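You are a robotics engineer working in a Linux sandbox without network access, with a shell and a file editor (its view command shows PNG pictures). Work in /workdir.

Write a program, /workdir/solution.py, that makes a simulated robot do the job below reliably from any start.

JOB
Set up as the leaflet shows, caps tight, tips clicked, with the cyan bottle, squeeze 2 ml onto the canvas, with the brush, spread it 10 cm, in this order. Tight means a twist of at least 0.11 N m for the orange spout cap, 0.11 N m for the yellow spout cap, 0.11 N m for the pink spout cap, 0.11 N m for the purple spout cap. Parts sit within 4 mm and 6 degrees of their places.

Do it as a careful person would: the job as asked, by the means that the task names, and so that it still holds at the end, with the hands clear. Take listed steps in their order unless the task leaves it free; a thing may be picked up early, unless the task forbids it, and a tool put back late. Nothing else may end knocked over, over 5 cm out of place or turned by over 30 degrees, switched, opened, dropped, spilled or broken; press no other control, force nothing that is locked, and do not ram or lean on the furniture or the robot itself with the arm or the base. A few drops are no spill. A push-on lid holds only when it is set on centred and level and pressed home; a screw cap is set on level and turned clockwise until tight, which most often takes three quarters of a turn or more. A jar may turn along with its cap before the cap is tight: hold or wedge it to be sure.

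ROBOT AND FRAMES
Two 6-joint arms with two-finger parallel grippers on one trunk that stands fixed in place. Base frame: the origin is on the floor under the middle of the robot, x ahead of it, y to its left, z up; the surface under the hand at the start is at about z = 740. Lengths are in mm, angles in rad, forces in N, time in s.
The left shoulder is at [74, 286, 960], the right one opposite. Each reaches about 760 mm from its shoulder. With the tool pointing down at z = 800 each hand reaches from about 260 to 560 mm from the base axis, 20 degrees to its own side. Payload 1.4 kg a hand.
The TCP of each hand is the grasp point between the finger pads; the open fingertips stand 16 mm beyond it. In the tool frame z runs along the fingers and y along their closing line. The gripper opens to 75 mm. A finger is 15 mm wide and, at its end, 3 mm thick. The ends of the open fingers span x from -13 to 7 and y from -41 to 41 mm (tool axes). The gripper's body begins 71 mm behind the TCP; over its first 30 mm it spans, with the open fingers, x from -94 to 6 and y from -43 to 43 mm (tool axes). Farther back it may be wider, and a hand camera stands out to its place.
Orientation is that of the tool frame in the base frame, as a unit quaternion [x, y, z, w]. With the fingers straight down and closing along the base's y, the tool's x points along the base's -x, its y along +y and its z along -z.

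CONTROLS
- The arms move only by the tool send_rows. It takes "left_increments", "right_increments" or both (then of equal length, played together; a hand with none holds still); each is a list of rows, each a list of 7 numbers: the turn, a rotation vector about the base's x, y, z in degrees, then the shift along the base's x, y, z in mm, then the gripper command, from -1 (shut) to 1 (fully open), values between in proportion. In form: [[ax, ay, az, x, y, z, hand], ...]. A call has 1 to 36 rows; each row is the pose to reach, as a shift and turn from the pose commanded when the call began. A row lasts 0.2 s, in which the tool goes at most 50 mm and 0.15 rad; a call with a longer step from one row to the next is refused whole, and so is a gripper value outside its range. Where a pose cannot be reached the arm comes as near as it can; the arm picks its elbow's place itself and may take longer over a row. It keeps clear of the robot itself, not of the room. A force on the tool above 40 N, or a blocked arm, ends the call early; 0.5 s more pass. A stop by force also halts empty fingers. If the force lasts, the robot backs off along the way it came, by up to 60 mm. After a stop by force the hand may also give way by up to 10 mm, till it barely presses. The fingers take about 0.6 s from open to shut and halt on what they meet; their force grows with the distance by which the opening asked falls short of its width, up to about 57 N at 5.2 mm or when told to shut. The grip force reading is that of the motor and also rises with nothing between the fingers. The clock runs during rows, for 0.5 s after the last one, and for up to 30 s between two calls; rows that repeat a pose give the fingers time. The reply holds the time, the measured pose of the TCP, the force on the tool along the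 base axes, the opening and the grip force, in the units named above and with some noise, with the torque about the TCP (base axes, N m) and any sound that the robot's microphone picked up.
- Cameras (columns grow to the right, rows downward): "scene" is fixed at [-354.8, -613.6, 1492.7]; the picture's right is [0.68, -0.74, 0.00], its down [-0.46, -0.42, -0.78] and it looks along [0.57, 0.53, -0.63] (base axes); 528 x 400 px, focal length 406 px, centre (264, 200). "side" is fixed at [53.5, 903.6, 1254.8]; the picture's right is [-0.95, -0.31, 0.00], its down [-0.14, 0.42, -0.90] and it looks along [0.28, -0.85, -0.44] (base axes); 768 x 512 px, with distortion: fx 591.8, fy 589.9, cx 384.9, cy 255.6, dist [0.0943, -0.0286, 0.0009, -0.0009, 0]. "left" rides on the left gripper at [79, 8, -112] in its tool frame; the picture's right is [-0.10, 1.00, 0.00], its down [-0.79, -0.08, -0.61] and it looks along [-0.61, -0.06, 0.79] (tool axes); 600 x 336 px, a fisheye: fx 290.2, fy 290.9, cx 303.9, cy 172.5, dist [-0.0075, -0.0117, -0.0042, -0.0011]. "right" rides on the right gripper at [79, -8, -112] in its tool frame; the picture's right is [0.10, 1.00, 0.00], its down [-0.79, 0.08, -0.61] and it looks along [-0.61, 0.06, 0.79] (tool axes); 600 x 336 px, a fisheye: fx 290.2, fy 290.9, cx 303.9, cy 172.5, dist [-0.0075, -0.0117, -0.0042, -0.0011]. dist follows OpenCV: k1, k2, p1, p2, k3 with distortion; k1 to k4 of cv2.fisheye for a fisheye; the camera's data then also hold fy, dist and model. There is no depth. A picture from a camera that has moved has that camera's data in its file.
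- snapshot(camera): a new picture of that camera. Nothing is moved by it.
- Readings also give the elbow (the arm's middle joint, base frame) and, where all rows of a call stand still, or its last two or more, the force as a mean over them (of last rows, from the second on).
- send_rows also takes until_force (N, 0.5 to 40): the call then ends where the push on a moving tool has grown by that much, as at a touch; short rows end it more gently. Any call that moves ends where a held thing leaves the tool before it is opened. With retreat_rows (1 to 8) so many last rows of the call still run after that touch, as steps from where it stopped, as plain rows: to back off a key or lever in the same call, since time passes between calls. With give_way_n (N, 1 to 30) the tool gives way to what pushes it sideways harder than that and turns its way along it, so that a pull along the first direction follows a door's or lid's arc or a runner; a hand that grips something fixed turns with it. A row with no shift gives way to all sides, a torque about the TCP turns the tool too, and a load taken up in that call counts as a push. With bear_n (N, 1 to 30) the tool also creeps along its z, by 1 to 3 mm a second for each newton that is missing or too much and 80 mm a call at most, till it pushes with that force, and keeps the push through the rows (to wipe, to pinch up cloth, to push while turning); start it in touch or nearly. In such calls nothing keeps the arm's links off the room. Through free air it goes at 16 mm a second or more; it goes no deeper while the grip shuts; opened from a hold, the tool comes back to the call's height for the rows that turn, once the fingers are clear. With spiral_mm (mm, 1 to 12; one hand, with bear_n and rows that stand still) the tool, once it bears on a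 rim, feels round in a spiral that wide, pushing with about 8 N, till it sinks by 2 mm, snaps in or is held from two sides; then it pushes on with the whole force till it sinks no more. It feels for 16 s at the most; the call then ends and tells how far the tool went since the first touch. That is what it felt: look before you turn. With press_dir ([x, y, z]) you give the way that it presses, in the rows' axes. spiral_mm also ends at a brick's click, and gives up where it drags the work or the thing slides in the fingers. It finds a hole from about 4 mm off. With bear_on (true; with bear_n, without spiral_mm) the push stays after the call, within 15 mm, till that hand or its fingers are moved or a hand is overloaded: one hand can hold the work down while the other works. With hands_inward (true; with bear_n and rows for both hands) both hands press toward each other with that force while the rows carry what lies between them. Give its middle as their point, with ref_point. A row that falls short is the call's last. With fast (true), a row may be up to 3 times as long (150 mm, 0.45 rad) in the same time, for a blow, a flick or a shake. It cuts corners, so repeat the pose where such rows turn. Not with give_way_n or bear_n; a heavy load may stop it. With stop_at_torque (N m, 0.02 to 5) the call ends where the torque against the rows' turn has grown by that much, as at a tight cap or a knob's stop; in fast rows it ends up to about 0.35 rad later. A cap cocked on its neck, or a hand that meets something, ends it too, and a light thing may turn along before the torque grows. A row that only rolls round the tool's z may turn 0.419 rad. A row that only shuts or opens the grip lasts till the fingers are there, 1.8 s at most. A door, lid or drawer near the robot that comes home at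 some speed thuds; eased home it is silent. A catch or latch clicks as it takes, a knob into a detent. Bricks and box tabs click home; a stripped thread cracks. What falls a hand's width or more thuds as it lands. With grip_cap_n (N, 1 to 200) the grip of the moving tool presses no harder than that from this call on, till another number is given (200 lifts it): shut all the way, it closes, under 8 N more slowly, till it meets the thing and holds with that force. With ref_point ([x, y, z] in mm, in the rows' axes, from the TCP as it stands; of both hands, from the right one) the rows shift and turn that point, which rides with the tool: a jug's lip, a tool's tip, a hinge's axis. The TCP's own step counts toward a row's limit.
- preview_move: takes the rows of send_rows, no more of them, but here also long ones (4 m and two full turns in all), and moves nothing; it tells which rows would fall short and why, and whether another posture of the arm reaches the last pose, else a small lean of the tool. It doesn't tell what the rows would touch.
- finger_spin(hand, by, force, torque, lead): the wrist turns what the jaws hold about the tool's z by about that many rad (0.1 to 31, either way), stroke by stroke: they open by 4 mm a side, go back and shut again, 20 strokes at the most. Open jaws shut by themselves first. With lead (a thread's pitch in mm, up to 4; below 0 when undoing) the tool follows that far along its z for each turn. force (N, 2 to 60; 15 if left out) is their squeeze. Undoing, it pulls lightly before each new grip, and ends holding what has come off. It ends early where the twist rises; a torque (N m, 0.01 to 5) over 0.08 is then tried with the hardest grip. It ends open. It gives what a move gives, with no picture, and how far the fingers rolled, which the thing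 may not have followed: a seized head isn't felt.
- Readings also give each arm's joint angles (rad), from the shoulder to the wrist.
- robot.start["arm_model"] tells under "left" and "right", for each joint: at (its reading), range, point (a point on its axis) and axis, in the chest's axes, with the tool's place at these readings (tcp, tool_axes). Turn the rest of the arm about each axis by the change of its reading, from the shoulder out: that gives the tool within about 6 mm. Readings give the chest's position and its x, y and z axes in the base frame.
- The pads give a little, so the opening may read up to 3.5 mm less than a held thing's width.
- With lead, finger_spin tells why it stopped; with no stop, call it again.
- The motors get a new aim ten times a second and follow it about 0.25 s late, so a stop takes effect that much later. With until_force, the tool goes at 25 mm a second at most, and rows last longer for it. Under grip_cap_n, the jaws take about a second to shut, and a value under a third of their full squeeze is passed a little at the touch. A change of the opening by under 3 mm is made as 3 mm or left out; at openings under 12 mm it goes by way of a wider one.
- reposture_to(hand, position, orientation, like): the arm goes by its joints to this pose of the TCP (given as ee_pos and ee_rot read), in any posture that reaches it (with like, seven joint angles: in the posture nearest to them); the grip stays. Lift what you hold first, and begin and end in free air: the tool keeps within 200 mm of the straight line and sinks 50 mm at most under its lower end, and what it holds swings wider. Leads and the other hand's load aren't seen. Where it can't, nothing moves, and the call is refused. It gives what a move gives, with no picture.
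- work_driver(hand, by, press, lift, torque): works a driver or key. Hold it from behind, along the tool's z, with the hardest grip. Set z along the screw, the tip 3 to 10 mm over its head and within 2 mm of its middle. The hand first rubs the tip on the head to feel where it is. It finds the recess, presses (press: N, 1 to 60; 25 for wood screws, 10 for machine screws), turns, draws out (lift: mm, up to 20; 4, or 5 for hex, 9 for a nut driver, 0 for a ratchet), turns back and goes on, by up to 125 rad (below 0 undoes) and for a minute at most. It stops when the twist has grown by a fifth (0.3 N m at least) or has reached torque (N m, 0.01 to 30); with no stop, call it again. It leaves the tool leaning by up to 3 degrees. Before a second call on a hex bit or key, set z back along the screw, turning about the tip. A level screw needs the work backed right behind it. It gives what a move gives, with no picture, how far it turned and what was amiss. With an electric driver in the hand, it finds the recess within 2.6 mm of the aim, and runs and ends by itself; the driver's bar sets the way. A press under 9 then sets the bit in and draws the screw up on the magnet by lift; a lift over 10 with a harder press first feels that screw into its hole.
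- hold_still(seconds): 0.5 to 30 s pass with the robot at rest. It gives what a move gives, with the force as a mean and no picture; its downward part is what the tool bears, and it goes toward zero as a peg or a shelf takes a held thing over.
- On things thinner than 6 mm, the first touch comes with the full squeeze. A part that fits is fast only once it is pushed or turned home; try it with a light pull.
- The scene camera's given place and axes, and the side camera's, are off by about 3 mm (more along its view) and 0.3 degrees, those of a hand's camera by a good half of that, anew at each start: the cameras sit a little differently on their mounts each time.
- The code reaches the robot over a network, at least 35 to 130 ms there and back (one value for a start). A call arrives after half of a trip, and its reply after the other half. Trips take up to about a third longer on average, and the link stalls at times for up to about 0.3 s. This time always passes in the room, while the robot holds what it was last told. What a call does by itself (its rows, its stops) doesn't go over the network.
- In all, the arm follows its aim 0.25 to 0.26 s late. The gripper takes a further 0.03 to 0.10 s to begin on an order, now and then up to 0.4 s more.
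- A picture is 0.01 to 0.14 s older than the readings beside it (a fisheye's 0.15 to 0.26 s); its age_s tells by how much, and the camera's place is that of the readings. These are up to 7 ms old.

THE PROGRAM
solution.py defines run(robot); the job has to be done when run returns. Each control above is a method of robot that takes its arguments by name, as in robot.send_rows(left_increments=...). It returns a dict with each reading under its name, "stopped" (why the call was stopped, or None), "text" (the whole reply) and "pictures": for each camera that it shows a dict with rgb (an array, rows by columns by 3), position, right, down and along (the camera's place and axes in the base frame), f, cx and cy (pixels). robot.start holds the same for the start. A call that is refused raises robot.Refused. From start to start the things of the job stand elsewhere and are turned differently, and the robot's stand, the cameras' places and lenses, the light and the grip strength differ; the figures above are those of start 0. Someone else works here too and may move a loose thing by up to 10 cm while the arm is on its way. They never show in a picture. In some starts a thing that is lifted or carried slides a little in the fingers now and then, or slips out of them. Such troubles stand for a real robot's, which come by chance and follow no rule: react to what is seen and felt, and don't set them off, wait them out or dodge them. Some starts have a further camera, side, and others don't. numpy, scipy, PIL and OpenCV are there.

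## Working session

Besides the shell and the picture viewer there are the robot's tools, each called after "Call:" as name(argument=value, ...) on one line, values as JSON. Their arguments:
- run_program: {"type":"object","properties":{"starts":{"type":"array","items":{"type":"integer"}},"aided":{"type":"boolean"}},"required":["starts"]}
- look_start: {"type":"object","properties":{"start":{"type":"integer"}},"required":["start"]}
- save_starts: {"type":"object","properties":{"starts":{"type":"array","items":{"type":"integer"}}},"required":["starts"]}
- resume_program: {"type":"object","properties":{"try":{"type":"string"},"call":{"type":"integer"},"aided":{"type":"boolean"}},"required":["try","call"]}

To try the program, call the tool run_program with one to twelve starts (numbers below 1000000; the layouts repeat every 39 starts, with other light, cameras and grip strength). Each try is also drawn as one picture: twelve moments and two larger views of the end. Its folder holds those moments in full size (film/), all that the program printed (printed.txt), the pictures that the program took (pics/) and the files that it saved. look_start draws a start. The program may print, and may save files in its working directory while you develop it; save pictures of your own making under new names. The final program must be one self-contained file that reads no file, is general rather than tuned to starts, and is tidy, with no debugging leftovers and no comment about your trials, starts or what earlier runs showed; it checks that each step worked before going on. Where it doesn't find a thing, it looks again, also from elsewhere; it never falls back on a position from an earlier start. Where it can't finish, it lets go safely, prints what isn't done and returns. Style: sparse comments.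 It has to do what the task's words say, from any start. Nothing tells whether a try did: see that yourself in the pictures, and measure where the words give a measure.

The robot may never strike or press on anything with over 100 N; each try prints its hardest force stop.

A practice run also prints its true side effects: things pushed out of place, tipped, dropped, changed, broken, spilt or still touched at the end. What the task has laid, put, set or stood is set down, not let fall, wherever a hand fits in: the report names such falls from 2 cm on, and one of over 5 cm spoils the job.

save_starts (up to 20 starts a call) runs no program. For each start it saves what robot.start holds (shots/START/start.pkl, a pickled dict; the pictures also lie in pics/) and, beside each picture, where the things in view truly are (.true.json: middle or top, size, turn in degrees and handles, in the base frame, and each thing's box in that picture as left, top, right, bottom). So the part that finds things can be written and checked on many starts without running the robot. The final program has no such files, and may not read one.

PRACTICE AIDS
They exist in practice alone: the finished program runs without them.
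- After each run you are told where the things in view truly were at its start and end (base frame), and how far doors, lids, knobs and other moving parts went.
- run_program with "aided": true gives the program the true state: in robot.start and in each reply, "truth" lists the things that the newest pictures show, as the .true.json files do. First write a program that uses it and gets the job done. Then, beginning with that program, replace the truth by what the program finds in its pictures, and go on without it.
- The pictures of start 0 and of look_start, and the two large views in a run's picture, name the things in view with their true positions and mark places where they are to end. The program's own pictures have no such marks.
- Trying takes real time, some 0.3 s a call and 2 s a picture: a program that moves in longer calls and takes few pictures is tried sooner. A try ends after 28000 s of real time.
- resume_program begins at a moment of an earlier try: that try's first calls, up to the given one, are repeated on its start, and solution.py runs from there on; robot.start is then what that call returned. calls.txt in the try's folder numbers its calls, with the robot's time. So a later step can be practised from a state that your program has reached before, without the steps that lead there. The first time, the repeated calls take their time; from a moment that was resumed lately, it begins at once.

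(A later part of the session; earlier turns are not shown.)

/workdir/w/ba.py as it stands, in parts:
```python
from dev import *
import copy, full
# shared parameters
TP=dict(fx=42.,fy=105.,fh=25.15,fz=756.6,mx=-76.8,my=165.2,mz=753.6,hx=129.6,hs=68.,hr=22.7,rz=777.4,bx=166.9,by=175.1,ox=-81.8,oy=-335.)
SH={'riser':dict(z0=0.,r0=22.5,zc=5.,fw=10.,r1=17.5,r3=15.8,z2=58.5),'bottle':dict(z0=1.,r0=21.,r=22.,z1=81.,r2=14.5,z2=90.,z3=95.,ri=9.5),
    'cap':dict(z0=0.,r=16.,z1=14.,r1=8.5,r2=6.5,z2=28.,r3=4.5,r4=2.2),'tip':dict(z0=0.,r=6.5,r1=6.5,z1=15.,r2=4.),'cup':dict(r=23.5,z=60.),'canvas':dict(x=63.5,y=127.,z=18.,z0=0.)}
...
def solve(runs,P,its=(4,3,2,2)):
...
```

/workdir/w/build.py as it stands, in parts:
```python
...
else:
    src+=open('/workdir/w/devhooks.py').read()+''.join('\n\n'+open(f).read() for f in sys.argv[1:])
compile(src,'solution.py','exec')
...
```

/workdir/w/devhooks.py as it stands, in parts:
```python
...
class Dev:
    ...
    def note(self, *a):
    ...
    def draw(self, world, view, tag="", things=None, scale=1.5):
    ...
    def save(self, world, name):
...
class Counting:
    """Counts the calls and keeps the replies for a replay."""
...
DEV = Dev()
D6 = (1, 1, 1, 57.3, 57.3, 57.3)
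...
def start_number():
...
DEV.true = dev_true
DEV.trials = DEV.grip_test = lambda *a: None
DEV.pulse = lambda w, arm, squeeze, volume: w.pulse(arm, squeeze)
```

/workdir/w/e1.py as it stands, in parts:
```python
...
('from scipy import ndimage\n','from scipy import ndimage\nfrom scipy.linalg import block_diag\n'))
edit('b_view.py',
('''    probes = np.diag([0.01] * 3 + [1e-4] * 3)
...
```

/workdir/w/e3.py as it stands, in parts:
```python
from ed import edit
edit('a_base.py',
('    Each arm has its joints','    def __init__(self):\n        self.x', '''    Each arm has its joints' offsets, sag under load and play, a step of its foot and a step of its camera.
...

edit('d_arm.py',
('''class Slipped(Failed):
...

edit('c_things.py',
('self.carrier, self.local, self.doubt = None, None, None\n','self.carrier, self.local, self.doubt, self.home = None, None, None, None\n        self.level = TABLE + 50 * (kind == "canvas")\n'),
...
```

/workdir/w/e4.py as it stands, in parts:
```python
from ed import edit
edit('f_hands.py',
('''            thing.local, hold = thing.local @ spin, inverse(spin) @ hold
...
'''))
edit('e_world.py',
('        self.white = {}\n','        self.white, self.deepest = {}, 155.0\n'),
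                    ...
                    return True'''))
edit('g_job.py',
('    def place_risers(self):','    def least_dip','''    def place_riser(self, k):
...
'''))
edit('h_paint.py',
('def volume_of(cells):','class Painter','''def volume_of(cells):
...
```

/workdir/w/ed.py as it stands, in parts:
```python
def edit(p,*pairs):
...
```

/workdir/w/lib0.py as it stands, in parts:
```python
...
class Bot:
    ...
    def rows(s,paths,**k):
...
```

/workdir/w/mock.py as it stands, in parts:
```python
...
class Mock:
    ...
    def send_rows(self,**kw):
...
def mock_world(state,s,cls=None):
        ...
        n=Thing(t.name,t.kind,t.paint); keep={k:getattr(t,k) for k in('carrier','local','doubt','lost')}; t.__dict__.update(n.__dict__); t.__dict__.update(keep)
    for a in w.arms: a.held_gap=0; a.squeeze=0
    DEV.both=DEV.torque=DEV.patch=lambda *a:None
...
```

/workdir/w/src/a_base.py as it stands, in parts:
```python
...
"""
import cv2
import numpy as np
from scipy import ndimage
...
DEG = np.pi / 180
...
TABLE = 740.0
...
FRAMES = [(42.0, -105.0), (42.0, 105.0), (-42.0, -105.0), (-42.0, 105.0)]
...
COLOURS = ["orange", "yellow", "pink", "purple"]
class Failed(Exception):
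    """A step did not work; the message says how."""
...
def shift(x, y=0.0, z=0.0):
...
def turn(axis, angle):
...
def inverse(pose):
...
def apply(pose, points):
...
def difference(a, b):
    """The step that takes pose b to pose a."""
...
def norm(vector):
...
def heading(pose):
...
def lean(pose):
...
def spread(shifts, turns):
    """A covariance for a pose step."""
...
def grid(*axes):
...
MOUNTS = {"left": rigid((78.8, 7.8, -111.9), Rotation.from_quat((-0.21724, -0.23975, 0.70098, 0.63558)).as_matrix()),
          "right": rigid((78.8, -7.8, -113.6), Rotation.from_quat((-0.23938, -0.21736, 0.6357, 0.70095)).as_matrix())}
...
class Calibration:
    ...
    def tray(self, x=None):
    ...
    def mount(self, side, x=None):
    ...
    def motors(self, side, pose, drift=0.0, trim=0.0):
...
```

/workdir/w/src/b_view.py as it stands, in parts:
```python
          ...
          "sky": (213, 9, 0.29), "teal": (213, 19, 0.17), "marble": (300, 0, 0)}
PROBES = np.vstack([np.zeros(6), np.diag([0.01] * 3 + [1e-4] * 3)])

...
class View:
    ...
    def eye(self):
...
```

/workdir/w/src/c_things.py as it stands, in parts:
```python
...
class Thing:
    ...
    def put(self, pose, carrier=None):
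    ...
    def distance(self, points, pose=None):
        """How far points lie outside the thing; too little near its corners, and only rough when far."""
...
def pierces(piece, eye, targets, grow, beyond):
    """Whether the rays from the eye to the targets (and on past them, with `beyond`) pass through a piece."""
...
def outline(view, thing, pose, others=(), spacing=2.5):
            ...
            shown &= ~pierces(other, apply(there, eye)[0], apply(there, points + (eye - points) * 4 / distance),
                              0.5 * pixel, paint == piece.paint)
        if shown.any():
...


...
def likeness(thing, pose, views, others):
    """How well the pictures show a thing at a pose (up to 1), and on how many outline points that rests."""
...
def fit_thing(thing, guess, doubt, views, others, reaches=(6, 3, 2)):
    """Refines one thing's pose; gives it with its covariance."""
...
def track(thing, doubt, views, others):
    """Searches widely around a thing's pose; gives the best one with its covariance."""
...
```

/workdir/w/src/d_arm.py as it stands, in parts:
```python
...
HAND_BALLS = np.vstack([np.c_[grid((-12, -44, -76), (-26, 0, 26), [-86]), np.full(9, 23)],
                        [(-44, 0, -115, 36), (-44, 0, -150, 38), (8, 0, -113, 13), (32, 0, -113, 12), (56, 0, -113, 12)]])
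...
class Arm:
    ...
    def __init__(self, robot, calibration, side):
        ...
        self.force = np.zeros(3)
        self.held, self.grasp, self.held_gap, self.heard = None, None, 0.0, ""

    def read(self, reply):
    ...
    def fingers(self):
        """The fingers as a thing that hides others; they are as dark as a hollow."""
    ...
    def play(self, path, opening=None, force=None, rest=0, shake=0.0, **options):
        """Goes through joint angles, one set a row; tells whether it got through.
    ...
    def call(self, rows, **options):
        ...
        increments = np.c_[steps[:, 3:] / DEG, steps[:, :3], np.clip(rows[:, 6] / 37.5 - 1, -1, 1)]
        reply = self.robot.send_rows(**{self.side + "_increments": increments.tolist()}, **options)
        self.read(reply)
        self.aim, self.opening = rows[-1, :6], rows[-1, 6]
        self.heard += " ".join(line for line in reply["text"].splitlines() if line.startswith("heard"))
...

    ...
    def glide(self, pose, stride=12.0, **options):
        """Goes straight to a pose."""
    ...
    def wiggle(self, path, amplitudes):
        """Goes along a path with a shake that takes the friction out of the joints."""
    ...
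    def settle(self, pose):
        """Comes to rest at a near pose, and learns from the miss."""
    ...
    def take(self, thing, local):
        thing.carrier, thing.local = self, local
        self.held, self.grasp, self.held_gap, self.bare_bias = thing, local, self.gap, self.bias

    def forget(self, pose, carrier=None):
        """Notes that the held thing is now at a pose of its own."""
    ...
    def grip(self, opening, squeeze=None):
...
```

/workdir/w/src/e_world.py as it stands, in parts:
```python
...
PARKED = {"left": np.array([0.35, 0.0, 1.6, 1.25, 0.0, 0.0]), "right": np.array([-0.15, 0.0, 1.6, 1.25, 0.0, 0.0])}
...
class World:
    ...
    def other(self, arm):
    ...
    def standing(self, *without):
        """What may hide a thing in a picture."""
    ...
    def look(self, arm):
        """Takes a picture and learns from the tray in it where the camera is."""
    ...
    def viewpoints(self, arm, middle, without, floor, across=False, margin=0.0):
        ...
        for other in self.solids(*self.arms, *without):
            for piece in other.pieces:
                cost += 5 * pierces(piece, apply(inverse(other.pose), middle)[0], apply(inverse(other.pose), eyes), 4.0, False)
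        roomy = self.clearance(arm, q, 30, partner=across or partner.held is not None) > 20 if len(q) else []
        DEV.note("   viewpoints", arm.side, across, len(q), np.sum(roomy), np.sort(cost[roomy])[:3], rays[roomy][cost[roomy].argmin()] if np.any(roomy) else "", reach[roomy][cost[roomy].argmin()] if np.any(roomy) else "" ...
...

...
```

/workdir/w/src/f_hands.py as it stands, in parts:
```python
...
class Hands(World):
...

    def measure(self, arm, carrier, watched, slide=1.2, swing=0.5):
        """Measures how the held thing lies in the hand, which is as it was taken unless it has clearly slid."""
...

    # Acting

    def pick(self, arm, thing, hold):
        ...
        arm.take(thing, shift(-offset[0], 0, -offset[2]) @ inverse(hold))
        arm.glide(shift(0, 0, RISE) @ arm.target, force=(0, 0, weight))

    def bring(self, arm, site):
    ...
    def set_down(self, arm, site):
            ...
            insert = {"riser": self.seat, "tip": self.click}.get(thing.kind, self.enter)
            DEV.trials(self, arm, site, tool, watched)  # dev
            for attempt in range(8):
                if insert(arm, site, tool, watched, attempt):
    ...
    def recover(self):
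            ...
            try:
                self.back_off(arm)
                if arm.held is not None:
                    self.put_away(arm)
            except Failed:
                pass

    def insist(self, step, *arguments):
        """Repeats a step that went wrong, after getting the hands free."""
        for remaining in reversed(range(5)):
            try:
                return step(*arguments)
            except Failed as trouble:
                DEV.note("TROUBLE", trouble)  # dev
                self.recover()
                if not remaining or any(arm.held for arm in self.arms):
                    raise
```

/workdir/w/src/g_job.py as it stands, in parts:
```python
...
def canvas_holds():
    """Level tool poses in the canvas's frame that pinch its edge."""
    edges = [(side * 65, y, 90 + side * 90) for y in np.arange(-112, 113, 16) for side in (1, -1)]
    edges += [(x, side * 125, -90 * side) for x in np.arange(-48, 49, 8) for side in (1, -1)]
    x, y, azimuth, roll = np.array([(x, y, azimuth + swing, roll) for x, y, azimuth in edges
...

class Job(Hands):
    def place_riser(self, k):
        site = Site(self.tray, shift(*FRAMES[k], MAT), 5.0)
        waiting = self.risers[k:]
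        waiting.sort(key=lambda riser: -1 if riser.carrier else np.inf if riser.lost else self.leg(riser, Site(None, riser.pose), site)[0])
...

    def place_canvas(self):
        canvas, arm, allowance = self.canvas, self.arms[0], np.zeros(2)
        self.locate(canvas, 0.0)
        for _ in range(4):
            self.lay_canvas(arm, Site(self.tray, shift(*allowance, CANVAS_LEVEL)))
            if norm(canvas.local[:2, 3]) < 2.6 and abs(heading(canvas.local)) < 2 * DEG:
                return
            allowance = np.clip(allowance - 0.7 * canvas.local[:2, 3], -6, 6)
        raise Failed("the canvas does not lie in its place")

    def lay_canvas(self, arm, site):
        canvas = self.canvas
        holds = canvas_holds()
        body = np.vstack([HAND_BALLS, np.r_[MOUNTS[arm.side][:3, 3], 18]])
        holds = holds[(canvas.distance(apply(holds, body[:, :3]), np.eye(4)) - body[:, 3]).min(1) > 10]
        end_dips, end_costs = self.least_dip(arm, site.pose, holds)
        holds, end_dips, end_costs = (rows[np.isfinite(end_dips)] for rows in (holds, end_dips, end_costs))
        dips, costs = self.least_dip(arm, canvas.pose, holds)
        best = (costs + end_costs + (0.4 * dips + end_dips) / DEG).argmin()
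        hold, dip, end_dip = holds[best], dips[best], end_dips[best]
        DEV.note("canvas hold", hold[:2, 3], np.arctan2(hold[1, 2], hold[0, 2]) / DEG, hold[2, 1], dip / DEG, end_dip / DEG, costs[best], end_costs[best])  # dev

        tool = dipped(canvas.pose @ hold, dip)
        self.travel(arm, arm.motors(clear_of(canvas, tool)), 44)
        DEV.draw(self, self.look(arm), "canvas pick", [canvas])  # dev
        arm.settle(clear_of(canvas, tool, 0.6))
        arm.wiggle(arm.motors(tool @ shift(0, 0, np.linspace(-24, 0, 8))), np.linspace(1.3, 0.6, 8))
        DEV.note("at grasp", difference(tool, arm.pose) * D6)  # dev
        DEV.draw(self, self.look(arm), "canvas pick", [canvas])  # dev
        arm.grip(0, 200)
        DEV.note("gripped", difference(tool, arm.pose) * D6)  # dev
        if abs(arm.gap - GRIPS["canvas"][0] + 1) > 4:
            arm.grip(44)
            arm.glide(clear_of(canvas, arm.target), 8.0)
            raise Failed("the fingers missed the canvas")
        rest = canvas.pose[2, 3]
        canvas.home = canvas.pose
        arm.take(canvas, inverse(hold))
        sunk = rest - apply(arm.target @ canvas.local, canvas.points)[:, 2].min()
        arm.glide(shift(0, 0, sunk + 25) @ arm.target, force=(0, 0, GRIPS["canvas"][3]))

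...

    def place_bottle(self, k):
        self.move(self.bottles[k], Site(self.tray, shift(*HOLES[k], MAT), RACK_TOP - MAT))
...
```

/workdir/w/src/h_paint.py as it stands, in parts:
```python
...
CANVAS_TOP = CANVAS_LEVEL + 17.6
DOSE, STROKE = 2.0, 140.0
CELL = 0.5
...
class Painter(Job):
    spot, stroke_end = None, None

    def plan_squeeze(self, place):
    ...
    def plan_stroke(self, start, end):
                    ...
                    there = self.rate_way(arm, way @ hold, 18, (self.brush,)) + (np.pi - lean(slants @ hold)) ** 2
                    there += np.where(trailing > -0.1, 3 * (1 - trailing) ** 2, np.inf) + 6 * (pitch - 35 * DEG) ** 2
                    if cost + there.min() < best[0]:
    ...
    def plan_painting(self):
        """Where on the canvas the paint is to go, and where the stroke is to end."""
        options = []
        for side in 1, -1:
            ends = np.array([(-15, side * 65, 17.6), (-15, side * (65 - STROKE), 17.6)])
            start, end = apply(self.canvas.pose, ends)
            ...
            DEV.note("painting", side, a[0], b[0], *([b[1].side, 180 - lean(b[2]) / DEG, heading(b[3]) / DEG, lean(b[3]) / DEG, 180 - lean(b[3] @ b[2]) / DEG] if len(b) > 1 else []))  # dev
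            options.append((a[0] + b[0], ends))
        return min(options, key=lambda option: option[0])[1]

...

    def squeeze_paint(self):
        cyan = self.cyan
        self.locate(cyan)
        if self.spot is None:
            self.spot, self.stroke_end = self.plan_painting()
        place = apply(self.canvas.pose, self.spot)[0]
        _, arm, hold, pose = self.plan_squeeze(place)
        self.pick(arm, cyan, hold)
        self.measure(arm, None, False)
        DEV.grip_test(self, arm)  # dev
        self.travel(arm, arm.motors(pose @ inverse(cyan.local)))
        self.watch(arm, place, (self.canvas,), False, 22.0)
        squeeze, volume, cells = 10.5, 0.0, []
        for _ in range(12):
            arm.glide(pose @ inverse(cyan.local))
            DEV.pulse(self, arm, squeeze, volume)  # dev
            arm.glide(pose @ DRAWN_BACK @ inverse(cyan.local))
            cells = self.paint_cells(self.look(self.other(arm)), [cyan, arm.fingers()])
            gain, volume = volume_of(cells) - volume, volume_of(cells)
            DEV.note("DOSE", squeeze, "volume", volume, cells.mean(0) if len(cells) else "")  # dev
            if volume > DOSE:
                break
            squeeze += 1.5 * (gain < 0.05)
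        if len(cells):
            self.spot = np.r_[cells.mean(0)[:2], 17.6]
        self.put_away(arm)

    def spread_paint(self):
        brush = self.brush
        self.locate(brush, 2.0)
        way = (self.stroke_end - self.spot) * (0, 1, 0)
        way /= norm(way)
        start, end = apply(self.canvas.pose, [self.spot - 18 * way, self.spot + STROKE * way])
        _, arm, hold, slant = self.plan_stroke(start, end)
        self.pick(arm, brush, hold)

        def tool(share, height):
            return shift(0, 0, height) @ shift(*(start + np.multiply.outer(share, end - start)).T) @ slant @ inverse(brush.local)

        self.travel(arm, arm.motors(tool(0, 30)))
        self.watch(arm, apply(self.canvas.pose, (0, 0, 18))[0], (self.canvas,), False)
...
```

```bash
cd /workdir/w; rm -rf src_old5; cp -r src src_old5; cat > e5.py <<'E'
from ed import edit
edit('a_base.py',("import cv2\n","import copy\n\nimport cv2\n"))
edit('b_view.py',("PROBES = ",'ALIKE = {"teal": "sky"}\nPROBES = '))
edit('c_things.py',("0.5 * pixel, paint == piece.paint)","0.5 * pixel, ALIKE.get(paint, paint) == ALIKE.get(piece.paint, piece.paint))"))
edit('d_arm.py',
 ("self.held, self.grasp, self.held_gap, self.heard = None, None, 0.0, \"\"","self.held, self.grasp, self.seen, self.held_gap, self.heard = None, None, None, 0.0, \"\""),
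 ("        reply = self.robot.send_rows(**{self.side + \"_increments\": increments.tolist()}, **options)\n",
  "        try:\n            reply = self.robot.send_rows(**{self.side + \"_increments\": increments.tolist()}, **options)\n"
  "        except self.robot.Refused as refusal:\n            self.goal, self.force = self.q, np.zeros(3)\n            raise Failed(f\"a move was refused: {refusal}\") from refusal\n"),
 ("self.held, self.grasp, self.held_gap, self.bare_bias = thing, local, self.gap, self.bias","self.held, self.grasp, self.seen, self.held_gap, self.bare_bias = thing, local, None, self.gap, self.bias"))
edit('e_world.py',
 ("            for piece in other.pieces:\n                cost += 5 * pierces(piece, apply(inverse(other.pose), middle)[0], apply(inverse(other.pose), eyes), 4.0, False)\n",
  "            start, ends = apply(inverse(other.pose), middle)[0], apply(inverse(other.pose), eyes)\n"
  "            for grow, price in (4.0, 4.0), (15.0, 1.0):\n"
  "                cost += price * np.any([pierces(piece, start, ends, grow, False) for piece in other.pieces], 0)\n"))
edit('f_hands.py',
 ("    def measure(self","    # Acting",'''    def own_sight(self, arm, view):
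        """The held thing's pose in the tool frame as the hand's own camera shows it, and its covariance."""
        view = copy.copy(view)
        view.pose, view.doubt = arm.pose @ self.calibration.mount(arm.side), spread(0.01, 0.001)
        pose, covariance = track(arm.held, self.in_hand(arm, 5.0, 7.0), [view], self.standing())
        return inverse(arm.pose) @ pose, covariance

    def measure(self, arm, carrier, watched, slide=1.2, swing=0.5):
        """Measures how the held thing lies in the hand, which is as it was taken unless it has clearly slid."""
        thing, views = arm.held, self.views_of(arm, watched)
        thing.local = arm.grasp
        others, doubt, slid = self.standing(), self.in_hand(arm, slide, swing), False
        if arm.seen is not None:
            seen, covariance = self.own_sight(arm, views[-1])
            step = difference(arm.pose @ seen, arm.pose @ arm.seen)
            slid = step @ np.linalg.solve(2 * covariance + self.in_hand(arm, 0.5, 0.5), step) > 25
            DEV.note("  own?", thing.name, step @ np.linalg.solve(2 * covariance + self.in_hand(arm, 0.5, 0.5), step), np.r_[arm.pose[:3, :3].T @ step[:3], arm.pose[:3, :3].T @ step[3:]] * D6, np.sqrt(covariance.diagonal()) * D6, "SLID" * int(slid))  # dev
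            if slid:
                thing.local, arm.seen, doubt = seen @ inverse(arm.seen) @ arm.grasp, seen, doubt + 2 * covariance
        kept = fit_thing(thing, thing.pose, doubt, views, others)[0]
        pose = track(thing, self.in_hand(arm, 5.0, 7.0), views, others)[0]
        gain = likeness(thing, pose, views, others)[0] - likeness(thing, kept, views, others)[0]
        DEV.note("  both?", thing.name, gain, np.r_[arm.pose[:3, :3].T @ difference(pose, thing.pose)[:3], arm.pose[:3, :3].T @ difference(pose, thing.pose)[3:]] * D6, "SLID" * int(gain > 0.12))  # dev
        if gain > 0.12:
            thing.put(pose, arm)
        self.gauge({**self.stack(carrier), thing: doubt}, views)
        if slid or gain > 0.12:
            arm.grasp = thing.local
        DEV.note("measured", thing.name, likeness(thing, thing.pose, views, self.standing()), thing.pose[:3, 3], "lean", lean(thing.pose) / DEG, DEV.true(thing))  # dev

'''),
 ("        arm.glide(shift(0, 0, RISE) @ arm.target, force=(0, 0, weight))\n","        arm.seen = self.own_sight(arm, self.look(arm))[0]\n        DEV.note(\"  seen\", difference(arm.seen, arm.grasp) * D6)  # dev\n        arm.glide(shift(0, 0, RISE) @ arm.target, force=(0, 0, weight))\n"),
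 ("            DEV.trials(self, arm, site, tool, watched)  # dev\n",""),
 ("    def insist(self",None,'''    def insist(self, step, *arguments):
        """Repeats a step that went wrong, after getting the hands free."""
        for remaining in reversed(range(5)):
            try:
                return step(*arguments)
            except Failed as trouble:
                DEV.note("TROUBLE", trouble)  # dev
                self.recover()
                if not remaining or any(arm.held for arm in self.arms):
                    raise

    def withdraw(self):
        """Lowers what a hand still holds till it touches, lets it go, and parks both hands."""
        for arm in self.arms:
            with contextlib.suppress(Failed):
                if arm.held is not None:
                    height = apply(arm.held.pose, arm.held.points)[:, 2].min() - TABLE
                    arm.glide(shift(0, 0, -height - 5) @ arm.target, 5.0, until_force=8)
                    arm.forget(arm.held.pose)
                    self.back_off(arm)
                self.travel(arm, PARKED[arm.side])
'''),
 ("            try:\n                self.back_off(arm)\n                if arm.held is not None:\n                    self.put_away(arm)\n            except Failed:\n                pass\n",
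  "            with contextlib.suppress(Failed):\n                self.back_off(arm)\n                if arm.held is not None:\n                    self.put_away(arm)\n"))
edit('a_base.py',("import copy\n","import contextlib\nimport copy\n"))
edit('g_job.py',
 ("(side * 65, y, 90 + side * 90)","(side * 60, y, 90 + side * 90)"),("(x, side * 125, -90 * side)","(x, side * 122, -90 * side)"),
 ("    def place_canvas","    def place_bottle",'''    def place_canvas(self):
        canvas, arm, allowance = self.canvas, self.arms[0], np.zeros(2)
        self.locate(canvas, 0.0)
        for attempt in range(5):
            if canvas.carrier is self.tray and self.canvas_miss() < 2.6 + 0.2 * attempt:
                return
            self.take_canvas(arm)
            self.lay_canvas(arm, allowance)
            allowance = np.clip(allowance - 0.7 * canvas.local[:2, 3], -8, 8)
        if self.canvas_miss() > 3.6:
            raise Failed("the canvas does not lie in its place")

    def canvas_miss(self):
        return max(norm(self.canvas.local[:2, 3]), abs(heading(self.canvas.local)) / DEG)

    def take_canvas(self, arm):
        canvas, holds = self.canvas, canvas_holds()
        body = np.vstack([HAND_BALLS, np.r_[MOUNTS[arm.side][:3, 3], 18]])
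        holds = holds[(canvas.distance(apply(holds, body[:, :3]), np.eye(4)) - body[:, 3]).min(1) > 10]
        end_dips, end_costs = self.least_dip(arm, self.tray.pose @ shift(0, 0, CANVAS_LEVEL), holds)
        holds, end_dips, end_costs = (rows[np.isfinite(end_dips)] for rows in (holds, end_dips, end_costs))
        dips, costs = self.least_dip(arm, canvas.pose, holds)
        costs += end_costs + (dips / (6 * DEG)) ** 2 + end_dips / DEG
        if not np.isfinite(costs).any():
            raise Failed("the canvas cannot be reached")
        hold, dip, self.canvas_dip = (rows[costs.argmin()] for rows in (holds, dips, end_dips))
        DEV.note("canvas hold", hold[:2, 3], np.arctan2(hold[1, 2], hold[0, 2]) / DEG, hold[2, 1], dip / DEG, self.canvas_dip / DEG, costs.min())  # dev

        planned = canvas.pose
        tool = dipped(planned @ hold, dip)
        self.travel(arm, arm.motors(clear_of(canvas, tool)), 44)
        DEV.draw(self, self.look(arm), "canvas pick", [canvas])  # dev
        arm.settle(clear_of(canvas, tool, 0.6))
        arm.wiggle(arm.motors(tool @ shift(0, 0, np.linspace(-24, 0, 8))), np.linspace(1.3, 0.6, 8))
        DEV.note("at grasp", difference(tool, arm.pose) * D6)  # dev
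        arm.grip(0, GRIPS["canvas"][2])
        DEV.note("gripped", difference(tool, arm.pose) * D6)  # dev
        if abs(arm.gap - GRIPS["canvas"][0] + 1) > 4:
            arm.grip(44)
            arm.glide(clear_of(canvas, arm.target), 8.0)
            raise Failed("the fingers missed the canvas")
        arm.take(canvas, inverse(hold))
        sunk = planned[2, 3] - apply(arm.target @ canvas.local, canvas.points)[:, 2].min()
        arm.glide(shift(0, 0, sunk + 25) @ arm.target, force=(0, 0, GRIPS["canvas"][3]))

    def lay_canvas(self, arm, allowance):
        """Sets the far edge of the canvas on the risers and lets the near one down."""
        canvas, dip = self.canvas, self.canvas_dip

        def level():
            """A canvas that is let down from a slant slides a little away from the hand."""
            tool = self.tray.pose @ shift(*allowance, CANVAS_LEVEL) @ inverse(canvas.local)
            return shift(*tool[:2, 2] * -9 * dip) @ tool

        corners = apply(self.tray.pose, grid((-58, 58), (-121, 121), [CANVAS_LEVEL]))
        pivot = corners[(corners @ level()[:3, 2]).argmax()]

        def slanted(height):
            return shift(0, 0, height) @ dipped(level(), dip, pivot)

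        self.travel(arm, arm.motors(slanted(30)))
        self.watch(arm, apply(canvas.pose, canvas.middle)[0], (), False)
        self.measure(arm, self.tray, True, 3.0, 3.0)
        arm.grasp = canvas.local
        for _ in range(3):
            arm.settle(slanted(8))
            self.measure(arm, self.tray, True, 1.5, 1.0)
            DEV.note("canvas miss", difference(arm.pose, slanted(8)) * D6)  # dev
            if norm(difference(arm.pose, slanted(8))[:2]) < 1.5:
                break
        arm.wiggle(arm.motors(slanted(np.linspace(7, -2, 7))), np.linspace(1.2, 0.6, 7))
        DEV.note("touched", difference(arm.pose, slanted(0)) * D6)  # dev
        DEV.draw(self, self.look(self.other(arm)), "touched", [canvas])  # dev
        share = np.linspace(0, 1, 11)[1:]
        tools = dipped(dipped(level(), dip * (1 - share), pivot), dip * share)
        arm.forget(self.tray.pose @ shift(0, 0, CANVAS_LEVEL), self.tray)
        canvas.level = CANVAS_LEVEL
        arm.play(arm.motors(tools), np.interp(share, (0, 0.3, 0.6, 1), (13, 21, 27, 36)), np.zeros(3), rest=1)
        DEV.draw(self, self.look(self.other(arm)), "lowered", [canvas])  # dev
        arm.glide(clear_of(canvas, arm.target), 8.0)
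        self.check_canvas(self.look(self.other(arm)))

    def check_canvas(self, view):
        canvas = self.canvas
        if not self.refit(canvas, view, 5.0, wide=True):
            raise Failed("the canvas is not on the risers")
        self.gauge({canvas: spread((3, 3, 0.5), (0.3, 0.3, 2))}, [view])
        canvas.local = shift(*canvas.local[:2, 3], CANVAS_LEVEL) @ turn("z", heading(canvas.local))
        DEV.note("PLACED canvas", difference(canvas.local, shift(0, 0, CANVAS_LEVEL)) * D6, DEV.true(canvas), self.tray.pose[:2, 3])  # dev

    def put_away(self, arm):
        if arm.held is self.canvas:
            self.lay_canvas(arm, np.zeros(2))
        else:
            super().put_away(arm)

'''),
 ("class Job(Hands):\n","class Job(Hands):\n    canvas_dip = 0.0\n\n"))
edit('h_paint.py',
 ("DOSE, STROKE = 2.0, 140.0","DOSE, STROKE, OVERRUN = 2.0, 100.0, 18.0"),
 ("3 * (1 - trailing) ** 2","8 * (1 - trailing) ** 2"),
 ("ends = np.array([(-15, side * 65, 17.6), (-15, side * (65 - STROKE), 17.6)])","ends = np.array([(-15, side * 55, 17.6), (-15, side * (55 - STROKE - OVERRUN), 17.6)])"),
 ("    spot, stroke_end = None, None\n","    spot, way, volume, reach = None, None, 0.0, 0.0\n"),
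 ('"""Where on the canvas the paint is to go, and where the stroke is to end."""','"""Where on the canvas the paint is to go, and which way it is to be spread."""'),
 ("options.append((a[0] + b[0], ends))\n        return min(options, key=lambda option: option[0])[1]","options.append((a[0] + b[0], ends[0], np.array([0.0, -side, 0.0])))\n        return min(options, key=lambda option: option[0])[1:]"),
 ("    def squeeze_paint",None,'''    def squeeze_paint(self):
        cyan = self.cyan
        if self.volume >= DOSE:
            return
        self.locate(cyan)
        if self.spot is None:
            self.spot, self.way = self.plan_painting()
        place = apply(self.canvas.pose, self.spot)[0]
        cost, *plan = self.plan_squeeze(place)
        if np.isinf(cost):
            raise Failed("the cyan bottle cannot be brought over the canvas")
        arm, hold, pose = plan
        self.pick(arm, cyan, hold)
        self.measure(arm, None, False)
        DEV.dose_test(self, arm)  # dev
        self.travel(arm, arm.motors(pose @ inverse(cyan.local)))
        self.watch(arm, place, (self.canvas,), False, 22.0)
        self.measure(arm, None, False)
        squeeze = 12.0
        for _ in range(12):
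            arm.glide(pose @ inverse(cyan.local))
            self.pulse(arm, squeeze)
            arm.glide(pose @ DRAWN_BACK @ inverse(cyan.local))
            cells = self.paint_cells(self.look(self.other(arm)), [cyan, arm.fingers()])
            gain, self.volume = volume_of(cells) - self.volume, volume_of(cells)
            DEV.note("DOSE", squeeze, "volume", self.volume, cells.mean(0) if len(cells) else "")  # dev
            if self.volume >= DOSE:
                self.spot = np.r_[cells.mean(0)[:2], 17.6]
                return self.put_away(arm)
            squeeze += 1.5 * (gain < 0.05)
        raise Failed("too little paint comes out")

    def spread_paint(self):
        brush = self.brush
        self.locate(brush, 2.0)
        start, end = apply(self.canvas.pose, [self.spot - 15 * self.way, self.spot + (STROKE + OVERRUN) * self.way])
        cost, *plan = self.plan_stroke(start, end)
        if np.isinf(cost):
            raise Failed("the brush cannot be brought over the canvas")
        arm, hold, slant = plan
        self.pick(arm, brush, hold)

        def tool(share, height):
            return shift(0, 0, height) @ shift(*(start + np.multiply.outer(share, end - start)).T) @ slant @ inverse(brush.local)

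        for depth in 3, 5:
            self.travel(arm, arm.motors(tool(0, 30)))
            self.measure(arm, None, self.watch(arm, apply(self.canvas.pose, (0, 0, 18))[0], (self.canvas,), False))
            arm.settle(tool(0, 10))
            shares = np.r_[np.zeros(4), np.linspace(0, 1, 25)]
            arm.wiggle(arm.motors(tool(shares, np.interp(np.arange(29), (0, 3), (7, -depth)))), np.full(29, 1.0))
            DEV.both(self, arm, "stroked", [brush])  # dev
            arm.glide(tool(1, 30))
        self.put_away(arm)
        view = self.look_at(apply(self.canvas.pose, (0, 0, 18))[0], (self.canvas,), CANVAS_TOP + 140)
        if view is None:
            raise Failed("the canvas cannot be seen")
        self.check_canvas(view)
        cells = self.paint_cells(view, [each.fingers() for each in self.arms])
        self.reach = ((cells - self.spot) @ self.way).max(initial=0.0)
        DEV.note("SMEAR", self.reach)  # dev
        if self.reach < STROKE + 3:
            raise Failed("the paint is not spread far enough")

    def steps(self):
        """The job's steps in their order, each as (name, method, arguments...)."""
        parts = ("bottle", self.place_bottle), ("cap", self.screw), ("tip", self.fit_tip)
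        return [*((f"riser {k + 1}", self.place_riser, k) for k in range(len(FRAMES))), ("canvas", self.place_canvas),
                *((f"{colour} {part}", step, k) for part, step in parts for k, colour in enumerate(COLOURS)),
                ("drip cup", self.place_cup), ("squeezing the paint", self.squeeze_paint), ("spreading it", self.spread_paint)]


def run(robot):
    job = Painter(robot)
    steps = job.steps()
    try:
        job.survey()
        while steps:
            job.insist(*steps[0][1:])
            steps.pop(0)
        print(f"Done: about {job.volume:.1f} ml of paint, spread by {job.reach / 10:.1f} cm.")
    except Failed as trouble:
        print(f"Stopped, as {trouble}. Not done: {', '.join(step[0] for step in steps)}.")
    job.withdraw()
'''))
E
python e5.py; cat > y5.py <<'E'
def dose_test(w, arm):
    cyan = w.cyan
    spots = grid((-28, 22), (-90, -30, 30, 90), [17.6])
    wanted = [(50, 0.0), (30, 0.0), (15, 0.0), (30, 0.75), (50, 0.6), (0, 0.0), (40, 0.0), (60, 0.0)]
    free = list(range(len(spots)))
    for dip, closing in wanted:
        best = (np.inf,)
        for i in free:
            place = apply(w.canvas.pose, spots[i])[0]
            azimuth, spin = grid(np.arange(0, 360, 15), np.arange(0, 360, 10)).T * DEG
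            poses = shift(*place + (0, 0, 32 + 0.5 * max(30 - dip, 0))) @ turn("z", azimuth) @ turn("y", np.pi / 2 + dip * DEG) @ turn("z", spin) @ NOZZLE
            tools = poses @ inverse(cyan.local)
            cost = w.rate_way(arm, np.array([tools, poses @ DRAWN_BACK @ inverse(cyan.local)]), 45, (cyan,), True) + 200 * (np.abs(tools[:, 2, 1]) - closing) ** 2
            if cost.min() < best[0]: best = cost.min(), i, poses[cost.argmin()]
        if best[0] > 25:
            DEV.note("DOSETEST none", dip, closing, best[0]); continue
        _, i, pose = best; free.remove(i); place = apply(w.canvas.pose, spots[i])[0]
        try:
            w.travel(arm, arm.motors(pose @ inverse(cyan.local)))
            w.watch(arm, place, (w.canvas,), False, 22.0)
            for _ in range(2):
                arm.glide(pose @ inverse(cyan.local)); w.pulse(arm, 12.0); arm.glide(pose @ DRAWN_BACK @ inverse(cyan.local))
                cells = paint_patch(w.look(w.other(arm)), w.canvas.pose @ shift(*spots[i][:2], 17.6), (28, 29), np.zeros(3), [cyan, arm.fingers()])
                DEV.note("DOSETEST dip", dip, "closing", (pose @ inverse(cyan.local))[2, 1], "volume", volume_of(cells), cells.mean(0) if len(cells) else "", "az", np.arctan2(pose[1, 2], pose[0, 2]) / DEG)
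        except Failed as e:
            DEV.note("TROUBLE", e)
    w.put_away(arm)
    raise StopIteration


DEV.dose_test = lambda *a: None


def run(robot):
    w = Painter(Counting(robot)); w.survey(); DEV.save(w, "survey")
    if start_number() in DOSERS: DEV.dose_test = dose_test
    for name, *step in w.steps():
        DEV.note("STEP", name)
        if start_number() in DOSERS and name == "spreading it": continue
        try:
            w.insist(*step)
        except Failed as e:
            DEV.note("GAVE UP", name, e); print("GAVE UP", name, e)
            if any(a.held for a in w.arms): break
        except StopIteration:
            pass
        except Exception:
            import traceback; DEV.note("CRASH", traceback.format_exc()); print("CRASH", name)
            try: w.recover()
            except Exception: break
        DEV.save(w, name.replace(" ", "_"))
    w.withdraw(); DEV.save(w, "end")
    print(f"volume {w.volume:.2f} reach {w.reach:.0f}")


DOSERS = (13, 14, 16)
E
python - <<'E'
import re
s=open('/workdir/w/devhooks.py').read()
s=s.replace("DEV.trials = DEV.grip_test = lambda *a: None\nDEV.pulse = lambda w, arm, squeeze, volume: w.pulse(arm, squeeze)\n","DEV.dose_test = lambda *a: None\n")
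open('/workdir/w/devhooks.py','w').write(s)
s=open('/workdir/w/mock.py').read()
s=s.replace("for a in w.arms: a.held_gap=0; a.squeeze=0","for a in w.arms: a.held_gap=0; a.squeeze=0; a.seen=None")
open('/workdir/w/mock.py','w').write(s)
E
python build.py y5.py; ls ../runs | grep 024; time python t20.py 024_start1 2>&1 | tail -30
```

```text
2332 lines
024_start0
024_start1
024_start10
024_start15
024_start2
024_start23
024_start27
024_start3
024_start35
024_start36
024_start5
024_start6
place_riser (0,) sim 37 cpu 2.1 pics 8
place_riser (1,) sim 35 cpu 1.6 pics 8
place_riser (2,) sim 40 cpu 2.1 pics 8
place_riser (3,) sim 34 cpu 1.6 pics 8
place_canvas () sim 44 cpu 2.9 pics 9
place_bottle (0,) sim 74 cpu 5.3 pics 12
place_bottle (1,) sim 44 cpu 2.2 pics 8
place_bottle (2,) sim 37 cpu 2.2 pics 8
place_bottle (3,) sim 41 cpu 2.4 pics 8
screw (0,) sim 141 cpu 3.4 pics 9
screw (1,) sim 137 cpu 3.9 pics 9
screw (2,) sim 151 cpu 4.6 pics 9
screw (3,) sim 148 cpu 3.7 pics 9
fit_tip (0,) sim 40 cpu 2.4 pics 8
fit_tip (1,) sim 71 cpu 5.7 pics 12
fit_tip (2,) sim 39 cpu 2.4 pics 8
fit_tip (3,) sim 39 cpu 2.5 pics 8
place_cup () sim 43 cpu 2.9 pics 8
squeeze_paint () sim 58 cpu 3.1 pics 6
Traceback (most recent call last):
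  File "/workdir/w/t20.py", line 13, in <module>
    timed(w.place_cup); timed(w.squeeze_paint); timed(w.spread_paint); print(m.t,m.n,time.process_time())
                                                ~~~~~^^^^^^^^^^^^^^^^
  File "/workdir/w/t20.py", line 8, in timed
    t,c,n=m.t,time.process_time(),m.n; f(*a); print(f.__name__,a,'sim %.0f cpu %.1f pics %d'%(m.t-t,time.process_time()-c,m.n-n),flush=True)
                                       ~^^^^
  File "/workdir/w/full.py", line 2126, in spread_paint
    raise Failed("the paint is not spread far enough")
full.Failed: the paint is not spread far enough
real	0m58.598s
user	1m2.202s
sys	0m0.385s
```

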